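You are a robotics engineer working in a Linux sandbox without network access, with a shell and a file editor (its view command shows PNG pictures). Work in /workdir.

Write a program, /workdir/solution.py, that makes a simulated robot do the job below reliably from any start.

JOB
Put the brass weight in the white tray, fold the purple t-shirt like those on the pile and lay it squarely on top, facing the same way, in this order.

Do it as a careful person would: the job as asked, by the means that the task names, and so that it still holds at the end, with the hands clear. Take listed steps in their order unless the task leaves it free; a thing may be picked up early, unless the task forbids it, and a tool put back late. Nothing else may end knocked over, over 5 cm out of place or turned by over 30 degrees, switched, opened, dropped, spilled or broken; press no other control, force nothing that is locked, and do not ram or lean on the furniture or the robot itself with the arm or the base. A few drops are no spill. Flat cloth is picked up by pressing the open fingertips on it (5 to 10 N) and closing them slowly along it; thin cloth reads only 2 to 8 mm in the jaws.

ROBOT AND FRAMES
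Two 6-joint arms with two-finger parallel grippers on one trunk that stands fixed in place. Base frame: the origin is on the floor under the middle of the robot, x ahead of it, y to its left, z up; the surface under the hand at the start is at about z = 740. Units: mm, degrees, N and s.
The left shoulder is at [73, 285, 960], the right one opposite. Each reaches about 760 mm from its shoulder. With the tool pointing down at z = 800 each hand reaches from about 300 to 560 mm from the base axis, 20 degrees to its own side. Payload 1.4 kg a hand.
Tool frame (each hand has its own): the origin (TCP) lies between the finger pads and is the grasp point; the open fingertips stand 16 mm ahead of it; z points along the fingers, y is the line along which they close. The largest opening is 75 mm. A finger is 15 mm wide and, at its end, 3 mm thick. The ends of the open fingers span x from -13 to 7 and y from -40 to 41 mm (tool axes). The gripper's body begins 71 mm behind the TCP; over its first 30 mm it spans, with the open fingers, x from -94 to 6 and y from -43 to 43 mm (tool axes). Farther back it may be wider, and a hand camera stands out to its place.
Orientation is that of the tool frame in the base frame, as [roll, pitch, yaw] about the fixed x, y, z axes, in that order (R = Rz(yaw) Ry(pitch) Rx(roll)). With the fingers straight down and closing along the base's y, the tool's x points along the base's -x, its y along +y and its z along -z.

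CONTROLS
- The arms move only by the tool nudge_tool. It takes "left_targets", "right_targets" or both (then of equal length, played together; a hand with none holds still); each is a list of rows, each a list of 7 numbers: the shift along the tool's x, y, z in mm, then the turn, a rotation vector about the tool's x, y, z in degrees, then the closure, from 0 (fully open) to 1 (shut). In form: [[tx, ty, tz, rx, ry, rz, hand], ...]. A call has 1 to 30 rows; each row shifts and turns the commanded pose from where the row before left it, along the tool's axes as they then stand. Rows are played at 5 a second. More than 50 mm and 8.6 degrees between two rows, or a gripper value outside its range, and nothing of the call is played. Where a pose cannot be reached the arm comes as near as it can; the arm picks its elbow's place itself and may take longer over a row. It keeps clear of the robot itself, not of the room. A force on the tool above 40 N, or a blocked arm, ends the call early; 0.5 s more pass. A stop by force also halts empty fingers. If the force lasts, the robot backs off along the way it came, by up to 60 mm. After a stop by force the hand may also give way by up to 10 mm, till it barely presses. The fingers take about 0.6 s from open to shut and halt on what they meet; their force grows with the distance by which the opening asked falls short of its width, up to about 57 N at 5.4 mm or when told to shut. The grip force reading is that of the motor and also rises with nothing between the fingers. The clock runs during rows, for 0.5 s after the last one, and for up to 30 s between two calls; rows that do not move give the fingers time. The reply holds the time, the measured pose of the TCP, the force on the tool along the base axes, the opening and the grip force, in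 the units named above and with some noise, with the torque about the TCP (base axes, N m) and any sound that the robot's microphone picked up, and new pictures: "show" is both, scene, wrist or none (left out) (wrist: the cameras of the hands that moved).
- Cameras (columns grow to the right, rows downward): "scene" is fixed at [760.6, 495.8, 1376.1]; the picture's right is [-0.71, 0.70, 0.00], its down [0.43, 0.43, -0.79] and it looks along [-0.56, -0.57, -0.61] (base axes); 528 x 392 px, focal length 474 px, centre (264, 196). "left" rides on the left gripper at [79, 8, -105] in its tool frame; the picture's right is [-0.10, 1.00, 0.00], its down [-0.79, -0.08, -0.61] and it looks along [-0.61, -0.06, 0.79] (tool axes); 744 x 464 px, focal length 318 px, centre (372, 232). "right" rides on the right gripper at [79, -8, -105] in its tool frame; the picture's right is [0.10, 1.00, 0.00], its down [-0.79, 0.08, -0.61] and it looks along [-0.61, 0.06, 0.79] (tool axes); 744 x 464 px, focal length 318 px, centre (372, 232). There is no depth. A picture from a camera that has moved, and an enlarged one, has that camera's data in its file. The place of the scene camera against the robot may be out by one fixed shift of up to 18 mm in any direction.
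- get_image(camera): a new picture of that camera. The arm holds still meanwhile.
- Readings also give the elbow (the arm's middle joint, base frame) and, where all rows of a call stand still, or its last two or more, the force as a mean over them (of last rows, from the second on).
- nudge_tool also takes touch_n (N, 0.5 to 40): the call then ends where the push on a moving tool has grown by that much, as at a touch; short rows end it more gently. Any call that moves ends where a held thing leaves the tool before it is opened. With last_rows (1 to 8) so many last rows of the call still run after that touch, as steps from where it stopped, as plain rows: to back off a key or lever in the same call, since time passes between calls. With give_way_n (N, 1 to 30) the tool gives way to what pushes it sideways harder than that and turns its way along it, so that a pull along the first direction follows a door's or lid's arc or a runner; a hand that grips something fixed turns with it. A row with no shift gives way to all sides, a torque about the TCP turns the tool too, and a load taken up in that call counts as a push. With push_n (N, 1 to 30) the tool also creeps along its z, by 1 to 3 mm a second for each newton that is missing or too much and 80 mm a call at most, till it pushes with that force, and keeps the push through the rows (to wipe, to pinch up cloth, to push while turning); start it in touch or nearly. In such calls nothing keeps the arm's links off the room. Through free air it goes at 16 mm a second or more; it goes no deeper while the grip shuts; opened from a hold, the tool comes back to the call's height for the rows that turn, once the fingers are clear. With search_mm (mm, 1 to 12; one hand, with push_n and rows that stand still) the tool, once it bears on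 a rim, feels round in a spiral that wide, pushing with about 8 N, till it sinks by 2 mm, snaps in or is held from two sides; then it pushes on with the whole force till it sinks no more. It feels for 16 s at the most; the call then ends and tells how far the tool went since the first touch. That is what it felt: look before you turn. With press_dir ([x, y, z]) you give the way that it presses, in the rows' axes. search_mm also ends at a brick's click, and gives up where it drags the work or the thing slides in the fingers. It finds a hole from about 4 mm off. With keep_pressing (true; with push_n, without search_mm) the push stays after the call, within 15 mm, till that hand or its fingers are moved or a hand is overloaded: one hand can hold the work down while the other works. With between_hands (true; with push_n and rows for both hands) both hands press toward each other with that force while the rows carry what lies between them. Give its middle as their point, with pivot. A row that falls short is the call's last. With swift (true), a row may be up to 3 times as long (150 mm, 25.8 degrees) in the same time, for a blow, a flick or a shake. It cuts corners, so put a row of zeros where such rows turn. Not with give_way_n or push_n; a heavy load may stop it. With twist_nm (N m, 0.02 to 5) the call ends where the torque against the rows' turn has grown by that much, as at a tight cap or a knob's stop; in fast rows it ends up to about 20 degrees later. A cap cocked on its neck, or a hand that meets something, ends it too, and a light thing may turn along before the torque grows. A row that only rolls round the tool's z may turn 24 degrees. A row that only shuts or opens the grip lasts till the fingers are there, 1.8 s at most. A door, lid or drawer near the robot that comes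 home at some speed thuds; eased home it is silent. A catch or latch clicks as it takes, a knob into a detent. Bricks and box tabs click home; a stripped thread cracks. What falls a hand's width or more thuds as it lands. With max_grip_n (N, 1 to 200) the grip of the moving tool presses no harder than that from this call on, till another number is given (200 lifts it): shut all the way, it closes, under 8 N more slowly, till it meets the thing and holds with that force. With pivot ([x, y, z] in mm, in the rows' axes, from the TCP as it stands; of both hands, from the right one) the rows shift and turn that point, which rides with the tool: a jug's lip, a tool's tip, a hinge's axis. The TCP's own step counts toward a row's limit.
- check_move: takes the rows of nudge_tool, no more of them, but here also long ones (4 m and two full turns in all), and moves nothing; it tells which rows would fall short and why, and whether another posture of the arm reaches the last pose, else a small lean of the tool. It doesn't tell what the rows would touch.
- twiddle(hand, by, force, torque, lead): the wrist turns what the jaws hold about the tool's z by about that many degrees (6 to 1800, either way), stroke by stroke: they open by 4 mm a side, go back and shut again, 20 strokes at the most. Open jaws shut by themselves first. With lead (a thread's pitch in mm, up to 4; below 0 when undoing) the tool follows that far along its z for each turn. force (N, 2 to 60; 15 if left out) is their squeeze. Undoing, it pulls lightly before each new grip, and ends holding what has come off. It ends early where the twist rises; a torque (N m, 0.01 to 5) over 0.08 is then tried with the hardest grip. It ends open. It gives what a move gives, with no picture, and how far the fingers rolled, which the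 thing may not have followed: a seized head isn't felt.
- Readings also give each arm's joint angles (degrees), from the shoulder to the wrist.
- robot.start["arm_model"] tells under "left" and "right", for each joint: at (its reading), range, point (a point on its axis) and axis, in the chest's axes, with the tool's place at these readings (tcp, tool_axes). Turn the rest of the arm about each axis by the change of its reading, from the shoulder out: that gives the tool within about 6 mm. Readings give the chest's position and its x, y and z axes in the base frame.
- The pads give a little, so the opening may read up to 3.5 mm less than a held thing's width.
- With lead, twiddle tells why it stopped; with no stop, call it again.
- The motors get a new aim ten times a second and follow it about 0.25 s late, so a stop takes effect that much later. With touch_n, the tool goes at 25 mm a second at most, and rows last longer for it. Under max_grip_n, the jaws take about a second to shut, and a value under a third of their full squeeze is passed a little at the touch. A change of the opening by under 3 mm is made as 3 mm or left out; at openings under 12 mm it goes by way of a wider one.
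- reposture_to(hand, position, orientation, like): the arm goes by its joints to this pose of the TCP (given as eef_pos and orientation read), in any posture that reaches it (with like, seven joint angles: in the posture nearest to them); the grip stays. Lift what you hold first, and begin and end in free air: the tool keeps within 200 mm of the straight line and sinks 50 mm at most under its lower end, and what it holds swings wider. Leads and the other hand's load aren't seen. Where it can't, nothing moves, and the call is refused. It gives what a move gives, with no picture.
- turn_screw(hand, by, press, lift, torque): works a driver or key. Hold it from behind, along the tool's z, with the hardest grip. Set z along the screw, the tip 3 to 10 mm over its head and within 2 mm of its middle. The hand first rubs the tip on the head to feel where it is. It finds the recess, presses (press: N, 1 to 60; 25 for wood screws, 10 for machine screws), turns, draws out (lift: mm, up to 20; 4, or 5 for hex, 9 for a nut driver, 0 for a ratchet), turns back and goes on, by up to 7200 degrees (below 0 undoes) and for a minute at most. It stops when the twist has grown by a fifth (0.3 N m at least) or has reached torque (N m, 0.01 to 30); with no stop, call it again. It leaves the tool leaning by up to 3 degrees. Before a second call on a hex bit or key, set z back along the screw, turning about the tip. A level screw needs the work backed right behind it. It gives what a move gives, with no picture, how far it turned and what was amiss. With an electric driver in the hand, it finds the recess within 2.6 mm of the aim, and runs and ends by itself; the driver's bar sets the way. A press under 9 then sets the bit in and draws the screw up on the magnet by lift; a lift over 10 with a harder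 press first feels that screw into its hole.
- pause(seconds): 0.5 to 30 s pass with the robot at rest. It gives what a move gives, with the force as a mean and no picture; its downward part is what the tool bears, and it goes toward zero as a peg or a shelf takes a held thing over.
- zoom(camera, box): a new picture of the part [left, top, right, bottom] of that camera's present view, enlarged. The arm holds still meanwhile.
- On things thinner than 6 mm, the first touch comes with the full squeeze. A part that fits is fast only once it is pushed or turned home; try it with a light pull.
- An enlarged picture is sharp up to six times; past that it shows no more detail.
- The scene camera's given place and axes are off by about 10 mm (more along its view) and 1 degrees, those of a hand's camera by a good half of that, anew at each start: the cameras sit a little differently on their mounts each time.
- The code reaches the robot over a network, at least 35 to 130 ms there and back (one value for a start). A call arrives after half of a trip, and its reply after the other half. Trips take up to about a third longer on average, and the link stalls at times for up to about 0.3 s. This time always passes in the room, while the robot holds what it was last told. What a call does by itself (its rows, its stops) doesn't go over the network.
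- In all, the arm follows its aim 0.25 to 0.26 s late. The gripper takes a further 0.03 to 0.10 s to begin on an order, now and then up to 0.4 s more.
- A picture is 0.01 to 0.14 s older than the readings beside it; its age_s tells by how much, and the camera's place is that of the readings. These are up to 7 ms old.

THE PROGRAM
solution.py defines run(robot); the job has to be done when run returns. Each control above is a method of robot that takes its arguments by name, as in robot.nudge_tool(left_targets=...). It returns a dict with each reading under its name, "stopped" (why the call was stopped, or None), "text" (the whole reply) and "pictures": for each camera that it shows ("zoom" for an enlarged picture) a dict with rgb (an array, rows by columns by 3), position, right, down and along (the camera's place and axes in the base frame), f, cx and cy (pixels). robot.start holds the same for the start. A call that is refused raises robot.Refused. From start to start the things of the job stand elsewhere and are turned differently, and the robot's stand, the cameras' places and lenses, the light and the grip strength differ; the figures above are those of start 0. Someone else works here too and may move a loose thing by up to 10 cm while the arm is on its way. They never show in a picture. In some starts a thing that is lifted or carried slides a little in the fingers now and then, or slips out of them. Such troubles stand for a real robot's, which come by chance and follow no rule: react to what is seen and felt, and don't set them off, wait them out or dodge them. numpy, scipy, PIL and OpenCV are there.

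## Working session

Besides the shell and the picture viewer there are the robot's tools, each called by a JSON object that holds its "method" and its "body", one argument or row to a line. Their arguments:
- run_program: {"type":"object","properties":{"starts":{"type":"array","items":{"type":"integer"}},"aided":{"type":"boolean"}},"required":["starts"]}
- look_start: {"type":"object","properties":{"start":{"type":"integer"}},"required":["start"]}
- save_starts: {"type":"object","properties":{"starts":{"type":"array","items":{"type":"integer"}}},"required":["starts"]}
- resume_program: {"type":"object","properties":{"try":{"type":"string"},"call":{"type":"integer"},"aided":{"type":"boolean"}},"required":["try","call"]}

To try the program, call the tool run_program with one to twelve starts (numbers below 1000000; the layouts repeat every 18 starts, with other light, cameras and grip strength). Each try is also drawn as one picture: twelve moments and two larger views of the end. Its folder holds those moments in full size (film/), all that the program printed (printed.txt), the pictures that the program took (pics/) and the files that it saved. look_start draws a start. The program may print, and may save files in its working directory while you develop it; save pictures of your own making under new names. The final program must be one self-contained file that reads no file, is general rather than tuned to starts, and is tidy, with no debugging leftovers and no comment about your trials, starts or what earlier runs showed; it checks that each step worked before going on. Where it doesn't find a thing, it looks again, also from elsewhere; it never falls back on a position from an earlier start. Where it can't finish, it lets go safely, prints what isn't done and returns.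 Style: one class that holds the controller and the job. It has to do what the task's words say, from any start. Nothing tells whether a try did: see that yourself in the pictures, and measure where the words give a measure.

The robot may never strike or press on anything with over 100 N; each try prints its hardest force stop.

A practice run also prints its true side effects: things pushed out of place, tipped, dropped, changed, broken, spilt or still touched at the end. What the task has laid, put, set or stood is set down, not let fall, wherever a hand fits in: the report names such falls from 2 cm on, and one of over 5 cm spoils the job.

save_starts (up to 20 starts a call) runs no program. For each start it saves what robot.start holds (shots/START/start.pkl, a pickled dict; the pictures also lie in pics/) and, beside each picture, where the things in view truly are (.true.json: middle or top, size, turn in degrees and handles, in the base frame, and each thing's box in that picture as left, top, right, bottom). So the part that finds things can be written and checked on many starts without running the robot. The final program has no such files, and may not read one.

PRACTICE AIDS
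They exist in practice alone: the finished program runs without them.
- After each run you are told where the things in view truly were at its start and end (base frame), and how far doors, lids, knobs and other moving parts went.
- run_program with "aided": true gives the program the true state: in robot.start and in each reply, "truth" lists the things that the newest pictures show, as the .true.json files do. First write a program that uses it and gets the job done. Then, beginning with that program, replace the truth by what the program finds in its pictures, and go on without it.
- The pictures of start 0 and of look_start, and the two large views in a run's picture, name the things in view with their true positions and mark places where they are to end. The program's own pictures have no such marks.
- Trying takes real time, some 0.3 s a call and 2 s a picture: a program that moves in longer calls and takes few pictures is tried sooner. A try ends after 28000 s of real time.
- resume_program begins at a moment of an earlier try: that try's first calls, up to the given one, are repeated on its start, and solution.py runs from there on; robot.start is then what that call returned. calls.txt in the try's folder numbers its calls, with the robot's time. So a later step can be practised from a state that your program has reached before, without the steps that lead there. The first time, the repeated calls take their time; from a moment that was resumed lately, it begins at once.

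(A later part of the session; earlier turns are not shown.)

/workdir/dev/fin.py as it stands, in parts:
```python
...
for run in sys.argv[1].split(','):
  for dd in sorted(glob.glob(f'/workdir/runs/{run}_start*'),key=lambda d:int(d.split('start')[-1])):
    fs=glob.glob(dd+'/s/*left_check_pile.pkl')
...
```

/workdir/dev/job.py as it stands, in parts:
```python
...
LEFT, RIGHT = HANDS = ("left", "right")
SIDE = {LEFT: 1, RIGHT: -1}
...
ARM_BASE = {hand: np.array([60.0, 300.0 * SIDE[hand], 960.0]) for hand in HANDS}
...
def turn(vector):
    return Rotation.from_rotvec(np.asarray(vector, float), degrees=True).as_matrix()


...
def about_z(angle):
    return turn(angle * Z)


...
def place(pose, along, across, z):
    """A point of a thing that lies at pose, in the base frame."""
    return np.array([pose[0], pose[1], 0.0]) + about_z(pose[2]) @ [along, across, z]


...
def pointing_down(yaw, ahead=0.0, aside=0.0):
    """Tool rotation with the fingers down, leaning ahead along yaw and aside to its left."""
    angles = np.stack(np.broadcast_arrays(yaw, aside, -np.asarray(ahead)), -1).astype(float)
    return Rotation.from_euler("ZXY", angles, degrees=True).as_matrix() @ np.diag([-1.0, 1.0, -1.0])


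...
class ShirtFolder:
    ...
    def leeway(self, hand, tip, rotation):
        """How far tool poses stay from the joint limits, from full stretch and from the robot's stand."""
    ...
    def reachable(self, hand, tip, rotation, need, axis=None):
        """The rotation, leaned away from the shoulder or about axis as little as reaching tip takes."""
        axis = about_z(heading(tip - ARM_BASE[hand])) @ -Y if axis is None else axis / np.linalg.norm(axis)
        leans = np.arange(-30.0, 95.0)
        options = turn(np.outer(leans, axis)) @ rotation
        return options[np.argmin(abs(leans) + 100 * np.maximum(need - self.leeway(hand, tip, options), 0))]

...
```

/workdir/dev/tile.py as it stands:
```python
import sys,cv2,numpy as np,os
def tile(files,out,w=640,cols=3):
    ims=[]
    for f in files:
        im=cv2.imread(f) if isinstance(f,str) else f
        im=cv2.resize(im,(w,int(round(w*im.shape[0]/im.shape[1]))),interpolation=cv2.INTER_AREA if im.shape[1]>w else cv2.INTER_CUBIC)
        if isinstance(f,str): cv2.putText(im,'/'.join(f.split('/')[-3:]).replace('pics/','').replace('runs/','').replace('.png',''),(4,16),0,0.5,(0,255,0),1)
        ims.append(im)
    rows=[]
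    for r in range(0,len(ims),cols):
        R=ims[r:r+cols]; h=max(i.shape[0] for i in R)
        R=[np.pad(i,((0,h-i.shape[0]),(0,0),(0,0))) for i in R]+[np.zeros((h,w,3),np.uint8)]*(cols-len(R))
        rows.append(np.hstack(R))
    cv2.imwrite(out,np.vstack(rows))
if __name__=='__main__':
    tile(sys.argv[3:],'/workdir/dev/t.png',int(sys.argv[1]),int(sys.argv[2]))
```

{"method": "run_program", "body": {
  "starts": [2016,2017,2018,2019,2020,2021,2022,2023,2024,2025,2026,2027]
}}

```text
start 2016: the program ran to its end; ended at 126 s after 90 calls; force stops 0; side effects: none; picture: runs/028_start2016/film.png
truly, at the start (base frame, mm): brass weight middle [332.0, -154.0, 757.0], turned 71.0 degrees; white tray top [392.0, 241.0, 752.0], turned 90.0 degrees; purple t-shirt middle [479.0, -355.0, 742.0], its own corners (two of the hem, then the upper outer ends) [[248.0, -188.0, 742.0], [248.0, -521.0, 742.0], [594.0, -607.0, 743.0], [594.0, -103.0, 743.0]], the middle of its top edge [682.0, -355.0, 742.0], 100% lying open; folded purple t-shirt middle [388.0, 68.0, 779.0], turned -88.0 degrees; folded purple t-shirt middle [398.0, 73.0, 758.0], turned -91.0 degrees; shirt pile board middle [384.0, 123.0, 744.0], turned -90.0 degrees; white tray middle [392.0, 241.0, 759.0], turned -90.0 degrees
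truly, at the end (base frame, mm): brass weight middle [399.0, 242.0, 769.0], turned 123.0 degrees; white tray top [392.0, 241.0, 752.0], turned 90.0 degrees; purple t-shirt middle [378.0, 73.0, 803.0], its own corners (two of the hem, then the upper outer ends) [[474.0, 89.0, 801.0], [459.0, 17.0, 799.0], [436.0, 45.0, 804.0], [443.0, 39.0, 813.0]], the middle of its top edge [492.0, 77.0, 791.0], 28% lying open; white tray middle [392.0, 241.0, 759.0], turned -90.0 degrees; shirt pile board middle [384.0, 123.0, 744.0], turned -90.0 degrees; folded purple t-shirt middle [390.0, 70.0, 779.0], turned -89.0 degrees; folded purple t-shirt middle [398.0, 73.0, 758.0], turned -91.0 degrees
The job is done.

start 2017: the program ran to its end; ended at 112 s after 87 calls; force stops 0; side effects: none; picture: runs/028_start2017/film.png
truly, at the start (base frame, mm): brass weight middle [311.0, -43.0, 757.0], turned 118.0 degrees; white tray top [374.0, 333.0, 752.0], turned 102.0 degrees; purple t-shirt middle [429.0, -255.0, 742.0], its own corners (two of the hem, then the upper outer ends) [[198.0, -88.0, 742.0], [198.0, -421.0, 742.0], [544.0, -507.0, 743.0], [544.0, -3.0, 743.0]], the middle of its top edge [632.0, -255.0, 742.0], 100% lying open; folded purple t-shirt middle [403.0, 163.0, 779.0], turned -77.0 degrees; folded purple t-shirt middle [414.0, 176.0, 758.0], turned -80.0 degrees; shirt pile board middle [389.0, 216.0, 744.0], turned -78.0 degrees; white tray middle [374.0, 333.0, 759.0], turned -78.0 degrees
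truly, at the end (base frame, mm): brass weight middle [388.0, 336.0, 769.0], turned 173.0 degrees; white tray top [374.0, 333.0, 752.0], turned 102.0 degrees; purple t-shirt middle [372.0, 165.0, 804.0], its own corners (two of the hem, then the upper outer ends) [[450.0, 212.0, 797.0], [454.0, 176.0, 802.0], [404.0, 202.0, 802.0], [439.0, 137.0, 810.0]], the middle of its top edge [484.0, 178.0, 794.0], 28% lying open; white tray middle [374.0, 333.0, 759.0], turned -78.0 degrees; shirt pile board middle [389.0, 216.0, 744.0], turned -78.0 degrees; folded purple t-shirt middle [403.0, 163.0, 779.0], turned -77.0 degrees; folded purple t-shirt middle [414.0, 176.0, 758.0], turned -80.0 degrees
The job is done.

start 2018: the program ran to its end; ended at 122 s after 90 calls; force stops 0; side effects: none; picture: runs/028_start2018/film.png
truly, at the start (base frame, mm): brass weight middle [299.0, -107.0, 757.0], turned 85.0 degrees; white tray top [378.0, 251.0, 752.0], turned 90.0 degrees; purple t-shirt middle [479.0, -305.0, 742.0], its own corners (two of the hem, then the upper outer ends) [[248.0, -138.0, 742.0], [248.0, -471.0, 742.0], [594.0, -557.0, 743.0], [594.0, -53.0, 743.0]], the middle of its top edge [682.0, -305.0, 742.0], 100% lying open; folded purple t-shirt middle [373.0, 79.0, 779.0], turned -88.0 degrees; folded purple t-shirt middle [383.0, 83.0, 758.0], turned -91.0 degrees; shirt pile board middle [370.0, 133.0, 744.0], turned -90.0 degrees; white tray middle [378.0, 251.0, 759.0], turned -90.0 degrees
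truly, at the end (base frame, mm): brass weight middle [381.0, 250.0, 769.0], turned 134.0 degrees; white tray top [378.0, 251.0, 752.0], turned 90.0 degrees; purple t-shirt middle [351.0, 82.0, 803.0], its own corners (two of the hem, then the upper outer ends) [[427.0, 103.0, 791.0], [430.0, 39.0, 794.0], [402.0, 76.0, 797.0], [405.0, 22.0, 811.0]], the middle of its top edge [467.0, 89.0, 791.0], 28% lying open; white tray middle [378.0, 251.0, 759.0], turned -90.0 degrees; shirt pile board middle [370.0, 133.0, 744.0], turned -90.0 degrees; folded purple t-shirt middle [373.0, 79.0, 779.0], turned -89.0 degrees; folded purple t-shirt middle [383.0, 83.0, 758.0], turned -91.0 degrees
The job is done.

start 2019: the program ran to its end; ended at 144 s after 104 calls; force stops 0; side effects: none; picture: runs/028_start2019/film.png
truly, at the start (base frame, mm): brass weight middle [297.0, -169.0, 757.0], turned 67.0 degrees; white tray top [501.0, 200.0, 752.0], turned 93.0 degrees; purple t-shirt middle [529.0, -405.0, 742.0], its own corners (two of the hem, then the upper outer ends) [[298.0, -238.0, 742.0], [298.0, -571.0, 742.0], [644.0, -657.0, 743.0], [644.0, -153.0, 743.0]], the middle of its top edge [732.0, -405.0, 742.0], 100% lying open; folded purple t-shirt middle [505.0, 27.0, 779.0], turned -86.0 degrees; folded purple t-shirt middle [517.0, 34.0, 758.0], turned -88.0 degrees; shirt pile board middle [499.0, 82.0, 744.0], turned -87.0 degrees; white tray middle [501.0, 200.0, 759.0], turned -87.0 degrees
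truly, at the end (base frame, mm): brass weight middle [514.0, 201.0, 769.0], turned 119.0 degrees; white tray top [501.0, 200.0, 752.0], turned 93.0 degrees; purple t-shirt middle [479.0, 19.0, 804.0], its own corners (two of the hem, then the upper outer ends) [[545.0, 12.0, 795.0], [553.0, 2.0, 794.0], [531.0, 47.0, 798.0], [539.0, -38.0, 807.0]], the middle of its top edge [591.0, 33.0, 791.0], 26% lying open; white tray middle [501.0, 200.0, 759.0], turned -87.0 degrees; shirt pile board middle [499.0, 82.0, 744.0], turned -87.0 degrees; folded purple t-shirt middle [505.0, 27.0, 779.0], turned -86.0 degrees; folded purple t-shirt middle [517.0, 34.0, 758.0], turned -88.0 degrees
The job is done.

start 2020: the program ran to its end; ended at 139 s after 98 calls; force stops 0; side effects: none; picture: runs/028_start2020/film.png
truly, at the start (base frame, mm): brass weight middle [471.0, -148.0, 757.0], turned 90.0 degrees; white tray top [526.0, 241.0, 752.0], turned 83.0 degrees; purple t-shirt middle [579.0, -355.0, 742.0], its own corners (two of the hem, then the upper outer ends) [[348.0, -188.0, 742.0], [348.0, -521.0, 742.0], [694.0, -607.0, 743.0], [694.0, -103.0, 743.0]], the middle of its top edge [782.0, -355.0, 742.0], 100% lying open; folded purple t-shirt middle [499.0, 71.0, 779.0], turned -96.0 degrees; folded purple t-shirt middle [509.0, 68.0, 758.0], turned -99.0 degrees; shirt pile board middle [503.0, 125.0, 744.0], turned -97.0 degrees; white tray middle [526.0, 241.0, 759.0], turned -97.0 degrees
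truly, at the end (base frame, mm): brass weight middle [548.0, 238.0, 769.0], turned 128.0 degrees; white tray top [526.0, 241.0, 752.0], turned 83.0 degrees; purple t-shirt middle [478.0, 69.0, 804.0], its own corners (two of the hem, then the upper outer ends) [[564.0, 95.0, 798.0], [566.0, 9.0, 793.0], [533.0, 65.0, 807.0], [543.0, 34.0, 810.0]], the middle of its top edge [588.0, 55.0, 791.0], 28% lying open; white tray middle [526.0, 241.0, 759.0], turned -97.0 degrees; shirt pile board middle [503.0, 125.0, 744.0], turned -97.0 degrees; folded purple t-shirt middle [499.0, 71.0, 779.0], turned -96.0 degrees; folded purple t-shirt middle [509.0, 68.0, 758.0], turned -98.0 degrees
The job is done.

start 2021: the program ran to its end; ended at 147 s after 104 calls; force stops 0; side effects: none; picture: runs/028_start2021/film.png
truly, at the start (base frame, mm): brass weight middle [386.0, -4.0, 757.0], turned 71.0 degrees; white tray top [494.0, 400.0, 752.0], turned 86.0 degrees; purple t-shirt middle [579.0, -205.0, 742.0], its own corners (two of the hem, then the upper outer ends) [[348.0, -38.0, 742.0], [348.0, -371.0, 742.0], [694.0, -457.0, 743.0], [694.0, 48.0, 743.0]], the middle of its top edge [782.0, -205.0, 742.0], 100% lying open; folded purple t-shirt middle [476.0, 228.0, 779.0], turned -93.0 degrees; folded purple t-shirt middle [486.0, 228.0, 758.0], turned -96.0 degrees; shirt pile board middle [477.0, 283.0, 744.0], turned -94.0 degrees; white tray middle [494.0, 400.0, 759.0], turned -94.0 degrees
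truly, at the end (base frame, mm): brass weight middle [499.0, 400.0, 769.0], turned 124.0 degrees; white tray top [494.0, 400.0, 752.0], turned 86.0 degrees; purple t-shirt middle [460.0, 233.0, 804.0], its own corners (two of the hem, then the upper outer ends) [[549.0, 323.0, 793.0], [558.0, 180.0, 791.0], [494.0, 242.0, 795.0], [503.0, 180.0, 812.0]], the middle of its top edge [570.0, 230.0, 792.0], 29% lying open; white tray middle [494.0, 400.0, 759.0], turned -94.0 degrees; shirt pile board middle [477.0, 283.0, 744.0], turned -94.0 degrees; folded purple t-shirt middle [476.0, 228.0, 779.0], turned -93.0 degrees; folded purple t-shirt middle [486.0, 228.0, 758.0], turned -96.0 degrees
The job is done.

start 2022: the program ran to its end; ended at 156 s after 101 calls; force stops 0; side effects: none; picture: runs/028_start2022/film.png
truly, at the start (base frame, mm): brass weight middle [300.0, -155.0, 757.0], turned 108.0 degrees; white tray top [461.0, 235.0, 752.0], turned 93.0 degrees; purple t-shirt middle [479.0, -355.0, 742.0], its own corners (two of the hem, then the upper outer ends) [[248.0, -188.0, 742.0], [248.0, -521.0, 742.0], [594.0, -607.0, 743.0], [594.0, -103.0, 743.0]], the middle of its top edge [682.0, -355.0, 742.0], 100% lying open; folded purple t-shirt middle [464.0, 62.0, 779.0], turned -86.0 degrees; folded purple t-shirt middle [477.0, 69.0, 758.0], turned -89.0 degrees; shirt pile board middle [459.0, 117.0, 744.0], turned -87.0 degrees; white tray middle [461.0, 235.0, 759.0], turned -87.0 degrees
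truly, at the end (base frame, mm): brass weight middle [463.0, 237.0, 769.0], turned 164.0 degrees; white tray top [461.0, 235.0, 752.0], turned 93.0 degrees; purple t-shirt middle [443.0, 64.0, 804.0], its own corners (two of the hem, then the upper outer ends) [[523.0, 85.0, 792.0], [517.0, 64.0, 805.0], [500.0, 84.0, 804.0], [489.0, 14.0, 816.0]], the middle of its top edge [548.0, 69.0, 791.0], 26% lying open; white tray middle [461.0, 235.0, 759.0], turned -87.0 degrees; shirt pile board middle [459.0, 117.0, 744.0], turned -87.0 degrees; folded purple t-shirt middle [465.0, 62.0, 779.0], turned -86.0 degrees; folded purple t-shirt middle [477.0, 69.0, 758.0], turned -88.0 degrees
The job is done.

start 2023: the program ran to its end; ended at 130 s after 91 calls; force stops 0; side effects: none; picture: runs/028_start2023/film.png
truly, at the start (base frame, mm): brass weight middle [277.0, -24.0, 757.0], turned 107.0 degrees; white tray top [347.0, 320.0, 752.0], turned 90.0 degrees; purple t-shirt middle [429.0, -255.0, 742.0], its own corners (two of the hem, then the upper outer ends) [[198.0, -88.0, 742.0], [198.0, -421.0, 742.0], [544.0, -507.0, 743.0], [544.0, -2.0, 743.0]], the middle of its top edge [632.0, -255.0, 742.0], 100% lying open; folded purple t-shirt middle [344.0, 148.0, 779.0], turned -88.0 degrees; folded purple t-shirt middle [354.0, 152.0, 758.0], turned -91.0 degrees; shirt pile board middle [340.0, 202.0, 744.0], turned -90.0 degrees; white tray middle [347.0, 320.0, 759.0], turned -90.0 degrees
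truly, at the end (base frame, mm): brass weight middle [358.0, 322.0, 769.0], turned 171.0 degrees; white tray top [347.0, 320.0, 752.0], turned 90.0 degrees; purple t-shirt middle [333.0, 154.0, 803.0], its own corners (two of the hem, then the upper outer ends) [[429.0, 180.0, 796.0], [414.0, 108.0, 798.0], [404.0, 151.0, 794.0], [390.0, 110.0, 810.0]], the middle of its top edge [448.0, 157.0, 791.0], 30% lying open; white tray middle [347.0, 320.0, 759.0], turned -90.0 degrees; shirt pile board middle [340.0, 202.0, 744.0], turned -90.0 degrees; folded purple t-shirt middle [344.0, 148.0, 779.0], turned -88.0 degrees; folded purple t-shirt middle [354.0, 152.0, 758.0], turned -91.0 degrees
The job is done.

start 2024: the program ran to its end; ended at 117 s after 82 calls; force stops 0; side effects: none; picture: runs/028_start2024/film.png
truly, at the start (base frame, mm): brass weight middle [363.0, -15.0, 757.0], turned 79.0 degrees; white tray top [461.0, 329.0, 752.0], turned 83.0 degrees; purple t-shirt middle [479.0, -255.0, 742.0], its own corners (two of the hem, then the upper outer ends) [[248.0, -88.0, 742.0], [248.0, -421.0, 742.0], [594.0, -507.0, 743.0], [594.0, -3.0, 743.0]], the middle of its top edge [682.0, -255.0, 742.0], 100% lying open; folded purple t-shirt middle [435.0, 159.0, 779.0], turned -96.0 degrees; folded purple t-shirt middle [445.0, 156.0, 758.0], turned -98.0 degrees; shirt pile board middle [439.0, 213.0, 744.0], turned -97.0 degrees; white tray middle [461.0, 329.0, 759.0], turned -97.0 degrees
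truly, at the end (base frame, mm): brass weight middle [470.0, 328.0, 769.0], turned 129.0 degrees; white tray top [461.0, 329.0, 752.0], turned 83.0 degrees; purple t-shirt middle [407.0, 167.0, 806.0], its own corners (two of the hem, then the upper outer ends) [[479.0, 181.0, 805.0], [480.0, 148.0, 800.0], [458.0, 169.0, 806.0], [461.0, 103.0, 813.0]], the middle of its top edge [517.0, 142.0, 791.0], 26% lying open; white tray middle [461.0, 329.0, 759.0], turned -97.0 degrees; shirt pile board middle [439.0, 213.0, 744.0], turned -97.0 degrees; folded purple t-shirt middle [435.0, 159.0, 779.0], turned -96.0 degrees; folded purple t-shirt middle [445.0, 156.0, 758.0], turned -98.0 degrees
The job is done.

start 2025: the program ran to its end; ended at 124 s after 84 calls; force stops 0; side effects: none; picture: runs/028_start2025/film.png
truly, at the start (base frame, mm): brass weight middle [387.0, -109.0, 757.0], turned 84.0 degrees; white tray top [380.0, 245.0, 752.0], turned 89.0 degrees; purple t-shirt middle [479.0, -305.0, 742.0], its own corners (two of the hem, then the upper outer ends) [[248.0, -138.0, 742.0], [248.0, -471.0, 742.0], [594.0, -557.0, 743.0], [594.0, -53.0, 743.0]], the middle of its top edge [682.0, -305.0, 742.0], 100% lying open; folded purple t-shirt middle [373.0, 72.0, 779.0], turned -89.0 degrees; folded purple t-shirt middle [383.0, 76.0, 758.0], turned -92.0 degrees; shirt pile board middle [370.0, 127.0, 744.0], turned -91.0 degrees; white tray middle [380.0, 245.0, 759.0], turned -91.0 degrees
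truly, at the end (base frame, mm): brass weight middle [382.0, 244.0, 769.0], turned 130.0 degrees; white tray top [380.0, 245.0, 752.0], turned 89.0 degrees; purple t-shirt middle [353.0, 80.0, 803.0], its own corners (two of the hem, then the upper outer ends) [[426.0, 110.0, 802.0], [451.0, 61.0, 797.0], [402.0, 126.0, 804.0], [410.0, 23.0, 812.0]], the middle of its top edge [463.0, 71.0, 791.0], 28% lying open; white tray middle [380.0, 245.0, 759.0], turned -91.0 degrees; shirt pile board middle [370.0, 127.0, 744.0], turned -91.0 degrees; folded purple t-shirt middle [374.0, 74.0, 779.0], turned -90.0 degrees; folded purple t-shirt middle [384.0, 77.0, 758.0], turned -92.0 degrees
The job is done.

start 2026: the program ran to its end; ended at 123 s after 87 calls; force stops 0; side effects: none; picture: runs/028_start2026/film.png
truly, at the start (base frame, mm): brass weight middle [356.0, -101.0, 757.0], turned 79.0 degrees; white tray top [451.0, 268.0, 752.0], turned 83.0 degrees; purple t-shirt middle [529.0, -305.0, 742.0], its own corners (two of the hem, then the upper outer ends) [[298.0, -138.0, 742.0], [298.0, -471.0, 742.0], [644.0, -557.0, 743.0], [644.0, -53.0, 743.0]], the middle of its top edge [732.0, -305.0, 742.0], 100% lying open; folded purple t-shirt middle [424.0, 98.0, 779.0], turned -96.0 degrees; folded purple t-shirt middle [434.0, 95.0, 758.0], turned -99.0 degrees; shirt pile board middle [428.0, 152.0, 744.0], turned -97.0 degrees; white tray middle [451.0, 268.0, 759.0], turned -97.0 degrees
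truly, at the end (base frame, mm): brass weight middle [454.0, 271.0, 769.0], turned 129.0 degrees; white tray top [451.0, 268.0, 752.0], turned 83.0 degrees; purple t-shirt middle [415.0, 106.0, 805.0], its own corners (two of the hem, then the upper outer ends) [[482.0, 121.0, 808.0], [488.0, 82.0, 803.0], [473.0, 120.0, 803.0], [471.0, 46.0, 818.0]], the middle of its top edge [524.0, 95.0, 791.0], 27% lying open; white tray middle [451.0, 268.0, 759.0], turned -97.0 degrees; shirt pile board middle [428.0, 152.0, 744.0], turned -97.0 degrees; folded purple t-shirt middle [425.0, 98.0, 779.0], turned -96.0 degrees; folded purple t-shirt middle [435.0, 95.0, 758.0], turned -99.0 degrees
The job is done.

start 2027: the program ran to its end; ended at 123 s after 93 calls; force stops 0; side effects: none; picture: runs/028_start2027/film.png
truly, at the start (base frame, mm): brass weight middle [460.0, -69.0, 757.0], turned 61.0 degrees; white tray top [530.0, 293.0, 752.0], turned 88.0 degrees; purple t-shirt middle [579.0, -305.0, 742.0], its own corners (two of the hem, then the upper outer ends) [[348.0, -138.0, 742.0], [348.0, -471.0, 742.0], [694.0, -557.0, 743.0], [694.0, -53.0, 743.0]], the middle of its top edge [782.0, -305.0, 742.0], 100% lying open; folded purple t-shirt middle [517.0, 121.0, 779.0], turned -91.0 degrees; folded purple t-shirt middle [527.0, 123.0, 758.0], turned -94.0 degrees; shirt pile board middle [517.0, 176.0, 744.0], turned -92.0 degrees; white tray middle [530.0, 293.0, 759.0], turned -92.0 degrees
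truly, at the end (base frame, mm): brass weight middle [542.0, 292.0, 769.0], turned 101.0 degrees; white tray top [530.0, 293.0, 752.0], turned 88.0 degrees; purple t-shirt middle [496.0, 125.0, 805.0], its own corners (two of the hem, then the upper outer ends) [[570.0, 130.0, 796.0], [578.0, 116.0, 806.0], [544.0, 144.0, 808.0], [547.0, 69.0, 809.0]], the middle of its top edge [607.0, 123.0, 811.0], 24% lying open; white tray middle [530.0, 293.0, 759.0], turned -92.0 degrees; shirt pile board middle [517.0, 176.0, 744.0], turned -92.0 degrees; folded purple t-shirt middle [517.0, 121.0, 779.0], turned -91.0 degrees; folded purple t-shirt middle [527.0, 123.0, 758.0], turned -94.0 degrees
The job is done.
```

```bash
cd /workdir; ls runs/028_start2027 runs/028_start2027/pics | tail -22; cat > dev/endv.py <<'E'
import sys,glob,cv2,numpy as np; sys.path.insert(0,'/workdir/dev')
from tile import tile
run,W,cols,kinds=sys.argv[1],int(sys.argv[2]),int(sys.argv[3]),sys.argv[4].split(',')
sel=sys.argv[5:] ; ims=[]
for d in sorted(glob.glob(f'/workdir/runs/{run}_start*'),key=lambda d:int(d.split('start')[-1])):
    k=d.split('start')[-1]
    if sel and k not in sel: continue
    for kind in kinds:
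        f=sorted(glob.glob(d+('/film/*.png' if kind=='film' else f'/pics/*{kind}*.png')))[-1]
        im=cv2.imread(f)
        if kind in('left','film'):
            b,g,r=cv2.split(im.astype(float)+8); m=((r/g>1.35)&(b/g>1.05)).astype(np.uint8)
            m=cv2.morphologyEx(m,cv2.MORPH_OPEN,np.ones((5,5),np.uint8)); ys,xs=np.nonzero(m)
            if len(xs):
                cx,cy=(xs.min()+xs.max())//2,(ys.min()+ys.max())//2; h=int(max(np.ptp(xs),np.ptp(ys))*.68)
                im=im[max(0,cy-h):cy+h,max(0,cx-h):cx+h+(h//2 if kind=='left' else 0)]
        im=cv2.resize(im,(W,W*im.shape[0]//im.shape[1]),interpolation=cv2.INTER_CUBIC)
        im=(255*(im/255.)**.8).astype(np.uint8)
        cv2.putText(im,k,(4,18),0,.6,(0,255,0),2); ims.append(im)
tile(ims,'/workdir/dev/t.png',W,cols)
E
python dev/endv.py 028 400 4 left
```

```text
063_right.json
063_right.png
065_right.json
065_right.png
087_right.json
087_right.png
089_left.json
089_left.png
091_left.json
091_left.png
092_right.json
092_right.png
095_left.json
095_left.png
096_right.json
096_right.png
099_scene.json
099_scene.png
104_zoom.json
104_zoom.png
109_left.json
109_left.png
```

View /workdir/dev/t.png

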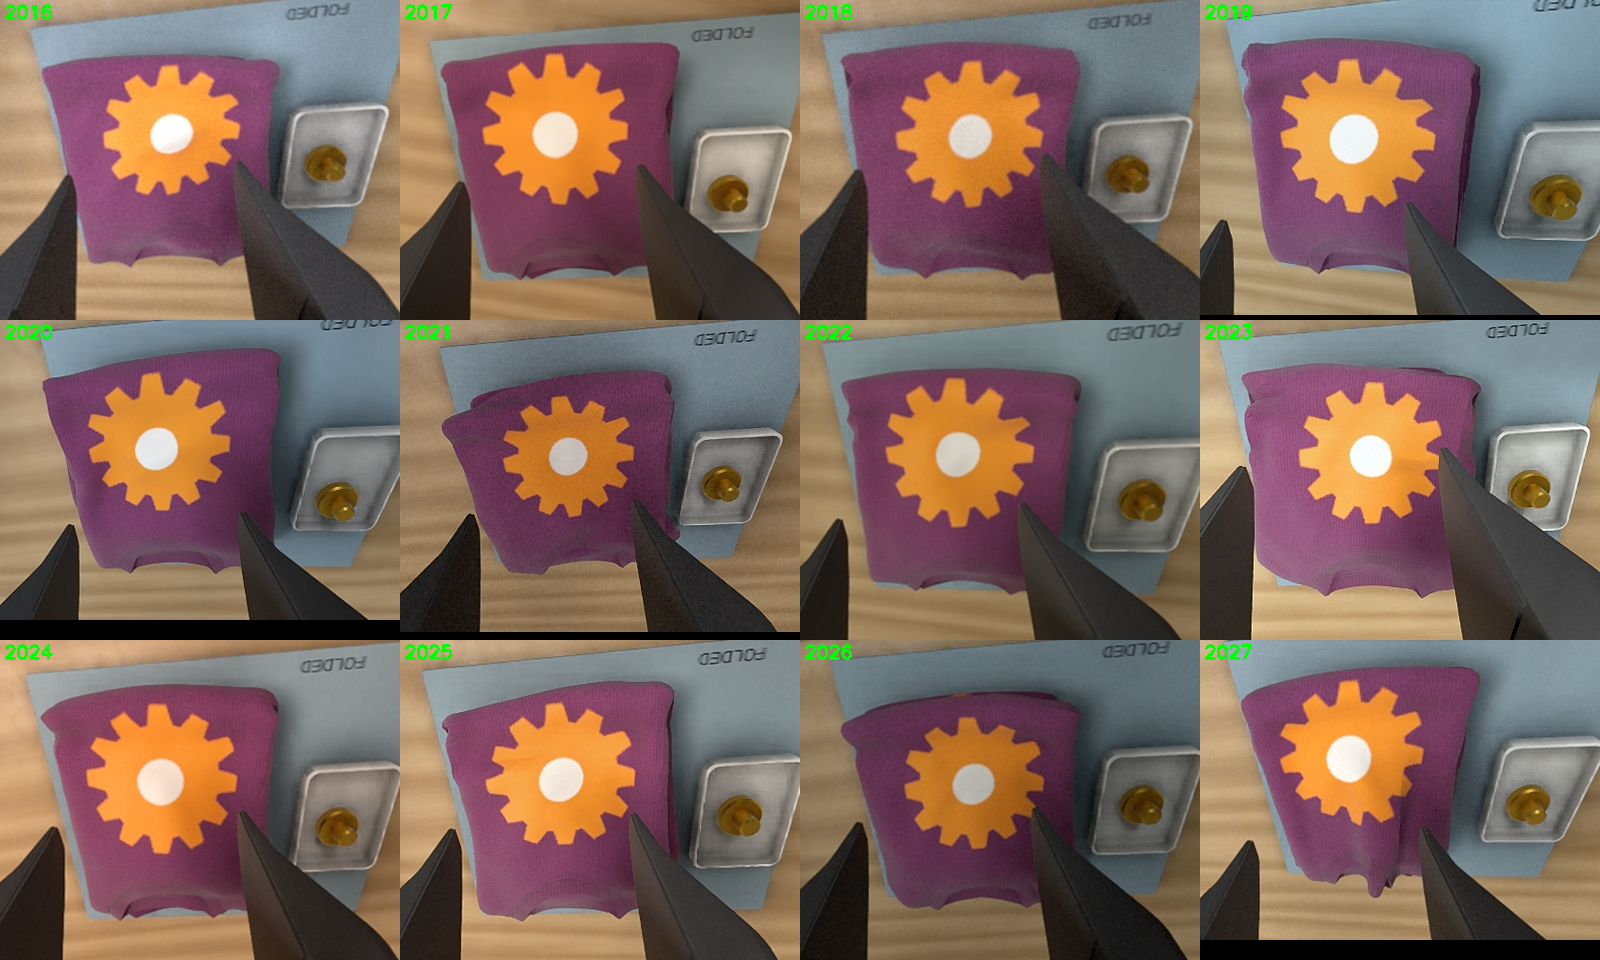

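```bash
cd /workdir; python dev/endv.py 028 520 3 scene,zoom,film 2021 2027 2026; tail -12 runs/028_start2021/calls.txt | cut -c1-200; tail -8 runs/028_start2027/calls.txt | cut -c1-200; ls runs/028_start2027/film runs/028_start2021/film
```

```text
93 111.8 s get_image
94 122.7 s nudge_tool
95 122.8 s get_image
96 125.7 s nudge_tool
97 130.2 s nudge_tool
98 133.9 s nudge_tool
99 134.0 s zoom
100 139.8 s nudge_tool
101 141.0 s nudge_tool
102 145.5 s nudge_tool
103 145.6 s get_image
104 147.3 s nudge_tool
86 110.9 s nudge_tool
87 114.5 s nudge_tool
88 114.6 s zoom
89 116.1 s nudge_tool
90 117.3 s nudge_tool
91 121.3 s nudge_tool
92 121.4 s get_image
93 123.0 s nudge_tool
runs/028_start2021/film:
00_0s.png
01_9s.png
02_16s.png
03_35s.png
04_48s.png
05_68s.png
06_83s.png
07_94s.png
08_105s.png
09_123s.png
10_140s.png
11_147s.png

runs/028_start2027/film:
00_0s.png
01_8s.png
02_15s.png
03_27s.png
04_39s.png
05_49s.png
06_60s.png
07_75s.png
08_86s.png
09_104s.png
10_111s.png
11_123s.png
```

View /workdir/dev/t.png

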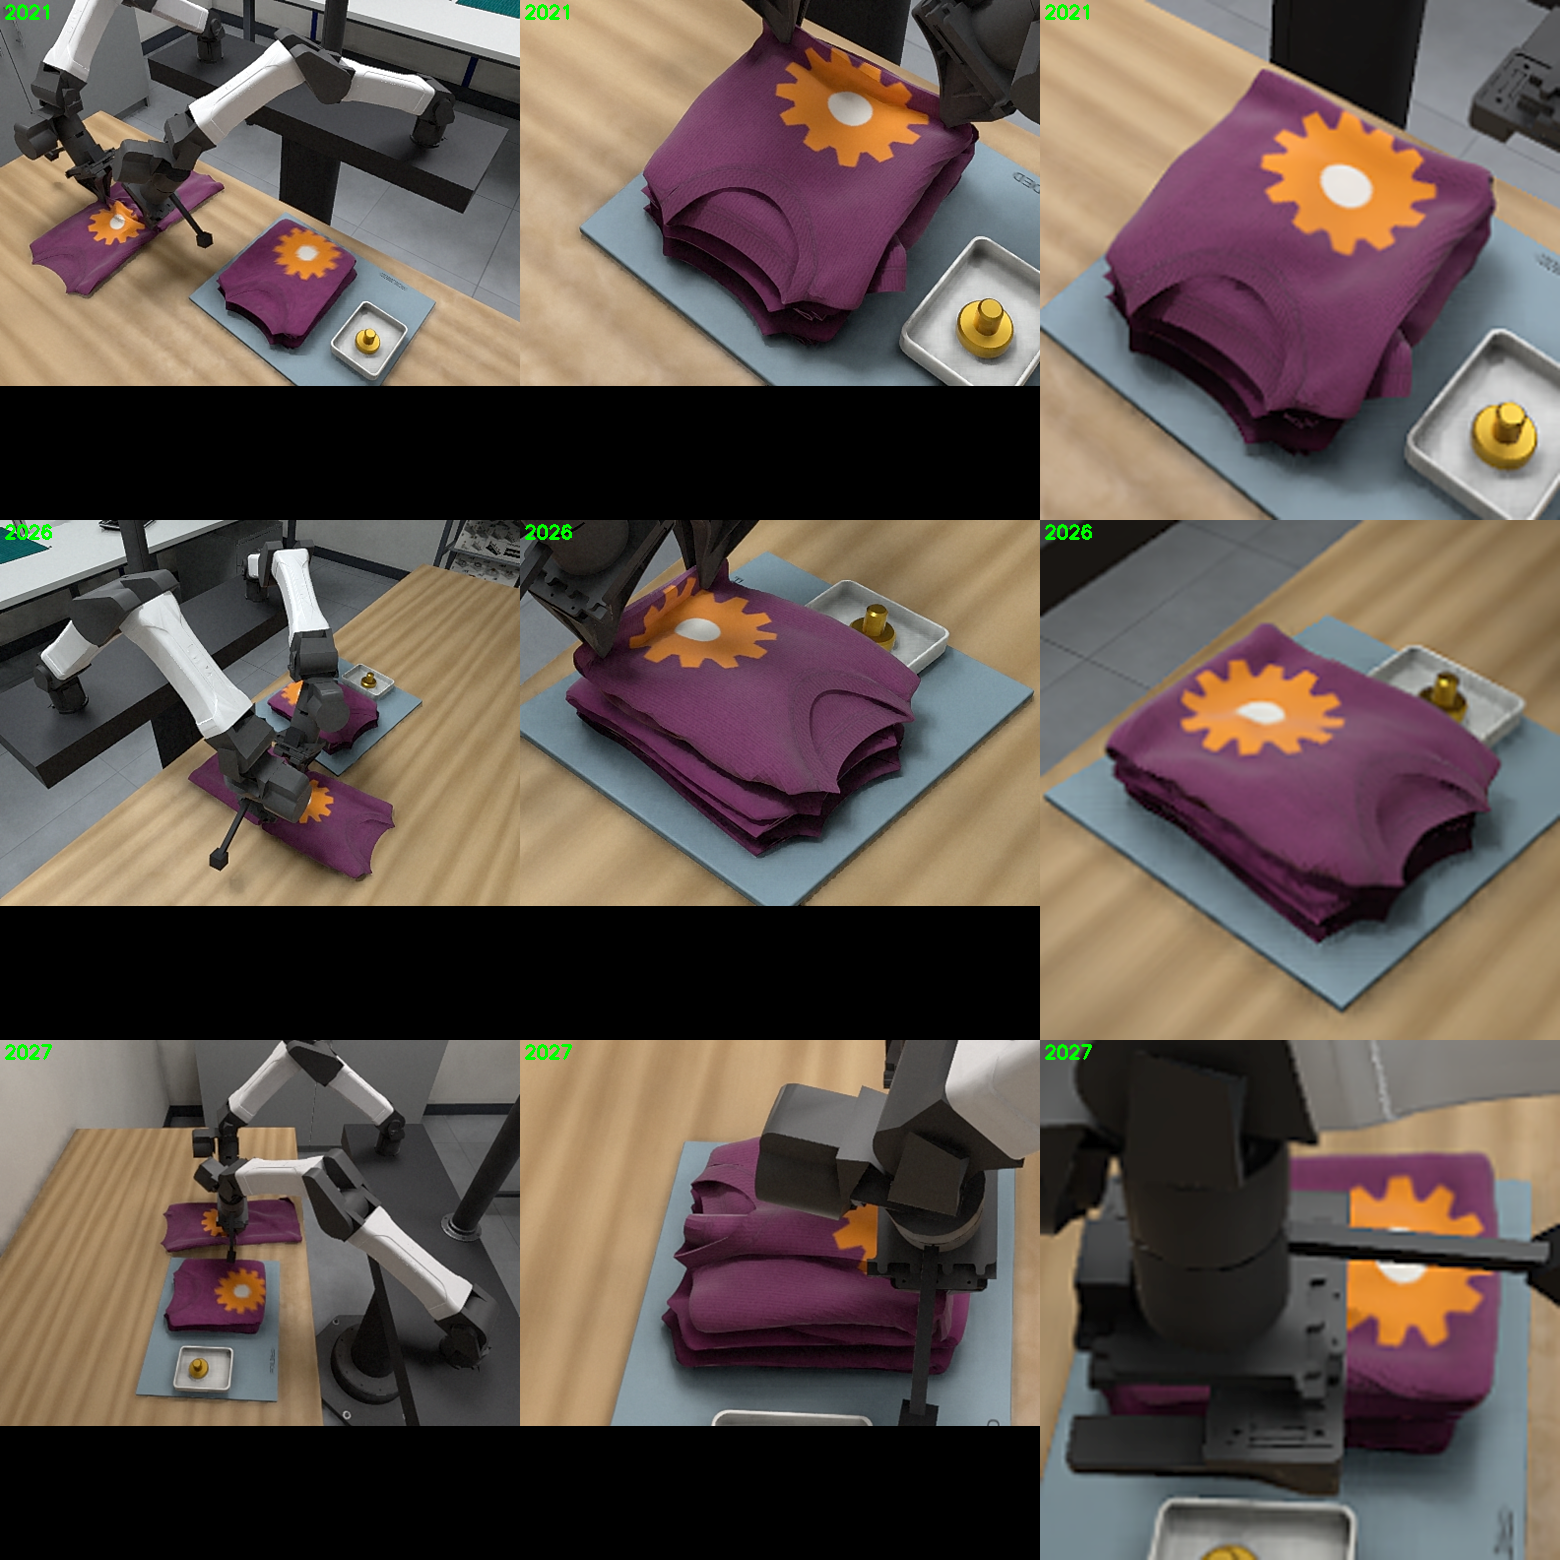

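```bash
cd /workdir/dev; cat rl.py; cat > far.py <<'E'
from wv import *
L={0:(388,68,2),1:(403,163,13),2:(373,79,2),3:(505,27,4),4:(499,71,-6),5:(476,228,-3),6:(464,62,4),7:(344,147,2),8:(435,159,-6),10:(424,98,-6),11:(517,121,-1),12:(509,180,13),13:(445,177,-5),14:(453,62,9),16:(377,57,-9)}
s=ShirtFolder.__new__(ShirtFolder); s.joint_error={h:np.zeros(6) for h in HANDS}; s.holds=lambda h:True
rot={LEFT:pointing_down(-89,27,-1.5),RIGHT:pointing_down(89,32,1.5)}
for k,p in L.items():
    p=np.array(p,float); out=f'L{k:<2d}'
    for mode in('toward','hinge'):
        for along,z in((142,215),(100,185),(-10,110),(-106,26)):
            for hand in HANDS:
                F=about_z(p[2]); tip=place(p,along,0,790+z)+72*SIDE[hand]*F[:,1]
                r=F@turn(-SIDE[hand]*20*(z>60)*X)@rot[hand]
                ax=np.cross(r[:,2],tip-ARM_BASE[hand]+120*Z) if mode=='toward' else -F[:,1]
                q=s.reachable(hand,tip,r,6,ax); v=Rotation.from_matrix(F.T@q@r.T@F).as_rotvec(degrees=True)
                ok='' if s.leeway(hand,tip,q)>5.5 else '!'
                out+=f' {v[0]:3.0f},{v[1]:3.0f},{v[2]:3.0f}{ok}' if mode=='toward' else f' {-v[1]:3.0f}{ok}'
            out+=' |'
        out+='| '
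    print(out)
E
python far.py
```

```text
import sys,glob,re; sys.path.insert(0,'/workdir/dev')
from hang import *
def quad(C):
    C=A(C,float); C=C[np.argsort(C[:,0])]; return np.r_[C[:2][np.argsort(-C[:2,1])],C[2:][np.argsort(-C[2:,1])]]
for run in sys.argv[1].split(','):
  for d in sorted(glob.glob(f'/workdir/runs/{run}_start*'),key=lambda d:int(d.split('start')[-1])):
    k=int(d.split('start')[-1]); txt=open(d+'/log.txt').read(); s,_=ld(d,'strip')
    if not s: print(k,txt[-200:]); continue
    Q=quad(s['corners']); dd=Q[2]+Q[3]-Q[0]-Q[1]; yaw=np.degrees(np.arctan2(dd[1],dd[0])); g=lambda p:((A(p)-s['neck'])@rz(yaw))[...,:2]
    e=A(re.findall(r'NOTE edges \[(.*?)\]',txt)[-1].split(),float); h=re.findall(r'NOTE half (\w) (\S+) (\S+)',txt)
    my=float(re.findall(r'NOTE strip \w+ \S+ \(array\(\[(.*?)\]',txt)[-1].split(',')[2])
    print(run,k,txt.split('\n')[0].replace("'",'').replace(' ',''),f"yaw {yaw:.1f}/{my:.1f} hem {S(g(Q)[:2,1])} sh {S(g(Q)[2:,1])} own {S(g(s['own_corners'])[:2,1])} W {(e[0]+e[1]-e[2]-e[3])/2:.0f}",*[[a+'/'+b for x,a,b in h if x==c][-1] for c in 'LR' if h],'skew',re.findall(r'NOTE skew (.*)',txt)[-1],'blind'*('blind' in txt),re.findall('ENDED.{5,20}|EXC',txt) or '')
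    for co,fo,fl in zip(re.findall('NOTE collar (.*)',txt),sorted(glob.glob(d+'/s/*_over.pkl')),sorted(glob.glob(d+'/s/*_landed.pkl'))):
        po,p=pickle.load(open(fo,'rb')),pickle.load(open(fl,'rb')); o=thing(po['truth'],'purple t-shirt')[0]; s=thing(p['truth'],'purple t-shirt')[0]
        pile=max(thing(p['truth'],'folded purple t-shirt')+thing(layout(k%18),'folded purple t-shirt'),key=lambda o:round(o['centre'][2],-1))
        f=lambda p:((A(p)-pile['centre'])@rz(pile['yaw']+90))[...,:2]; Q=quad(f(s['corners']))
        print(f"    {' '.join(co.split())} -> near {S(Q[:2])} far {S(Q[2:])} neck {S(f(s['neck']))} hem {S(f(s['own_corners'])[:2])}")
L0   -2, -3,  3   4, -4, -5 |   0, -0, -0   0,  0,  0 |   0, -0, -0   0,  0,  0 |  -0,  0,  0   0, -0, -0 ||    6  12 |   0  -0 |   0  -0 |  -0   0 || 
L1   -2, -2,  3  12,-14,-18 |   0, -0,  0   8, -9,-11 |   0, -0,  0  -0,  0, -0 |  -0,  0,  0  -0,  0,  0 ||    5  38 |   0  23 |   0  -0 |  -0  -0 || 
L2   -1, -2,  2   3, -3, -4 |   0, -0, -0   0,  0,  0 |   0, -0, -0   0,  0,  0 |  -0,  0,  0   0, -0, -0 ||    4   8 |   0  -0 |   0  -0 |  -0   0 || 
L3  -11,-15, 16  12,-17,-22 |  -6, -9,  9   7,-11,-14 |   0, -0, -0   0, -0, -0 |   0, -0, -0   0, -0,  0 ||   32  41 |  18  27 |   0   0 |   0   0 || 
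L4  -10,-20, 22  11,-11,-14 |  -6,-14, 15   5, -5, -7 |   0, -0,  0  -0,  0,  0 |   0,  0,  0  -0,  0, -0 ||   39  31 |  26  16 |   0  -0 |  -0  -0 || 
L5   -6,-20, 22  21,-16,-21 |  -3,-14, 15  13,-10,-13 |  -0, -3,  3  -0, -0,  0 |  -0,  0,  0  -0,  0, -0 ||   39  51 |  26  35 |  73   0 |  -0  -0 || 
L6   -7,-10, 11  10,-13,-16 |  -3, -4,  4   5, -7, -8 |   0, -0, -0   0, -0, -0 |   0, -0, -0   0, -0,  0 ||   22  33 |   8  18 |   0   0 |   0   0 || 
L7   -2, -4,  4   3, -2, -3 |   0, -0, -0   0,  0,  0 |   0, -0, -0   0,  0,  0 |  -0,  0,  0   0, -0, -0 ||    7   8 |   0  -0 |   0  -0 |  -0   0 || 
L8   -6,-14, 16   9, -7, -9 |  -3, -9,  9   3, -2, -2 |   0, -0,  0  -0,  0,  0 |   0,  0,  0  -0,  0, -0 ||   28  23 |  16   7 |   0  -0 |  -0  -0 || 
L10  -6,-12, 12   5, -4, -5 |  -3, -5,  6  -0,  0,  0 |   0, -0,  0  -0,  0,  0 |   0,  0,  0  -0,  0, -0 ||   23  13 |  10  -0 |   0  -0 |  -0  -0 || 
L11  -9,-20, 22  17,-17,-23 |  -6,-14, 15  11,-11,-14 |   0, -0, -0  -0,  0, -0 |  -0, -0,  0   0,  0, -0 ||   39  47 |  26  31 |   0  -0 |   0  -0 || 
L12  -8,-13, 14  23,-31,-40 |  -4, -7,  8  16,-22,-28 |   0, -0,  0   4, -6, -7 |  -0,  0,  0  -0,  0,  0 ||   27  74 |  14  53 |   0  14 |  -0  -0 || 
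L13  -6,-16, 17  11, -8,-11 |  -3, -9, 10   5, -4, -5 |   0,  0, -0   0,  0,  0 |   0,  0, -0  -0,  0,  0 ||   30  30 |  18  14 |  -0  -0 |  -0  -0 || 
L14  -5, -6,  7  10,-14,-18 |  -0,  0,  0   6, -8,-11 |  -0,  0,  0   0,  0, -0 |   0, -0, -0   0, -0,  0 ||   14  35 |  -0  21 |  -0  -0 |   0   0 || 
L16  -5, -8,  8   0,  0,  0 |  -1, -2,  2   0,  0,  0 |   0,  0,  0   0,  0,  0 |   0,  0,  0   0,  0, -0 ||   15  -0 |   4  -0 |  -0  -0 |  -0  -0 || 
```

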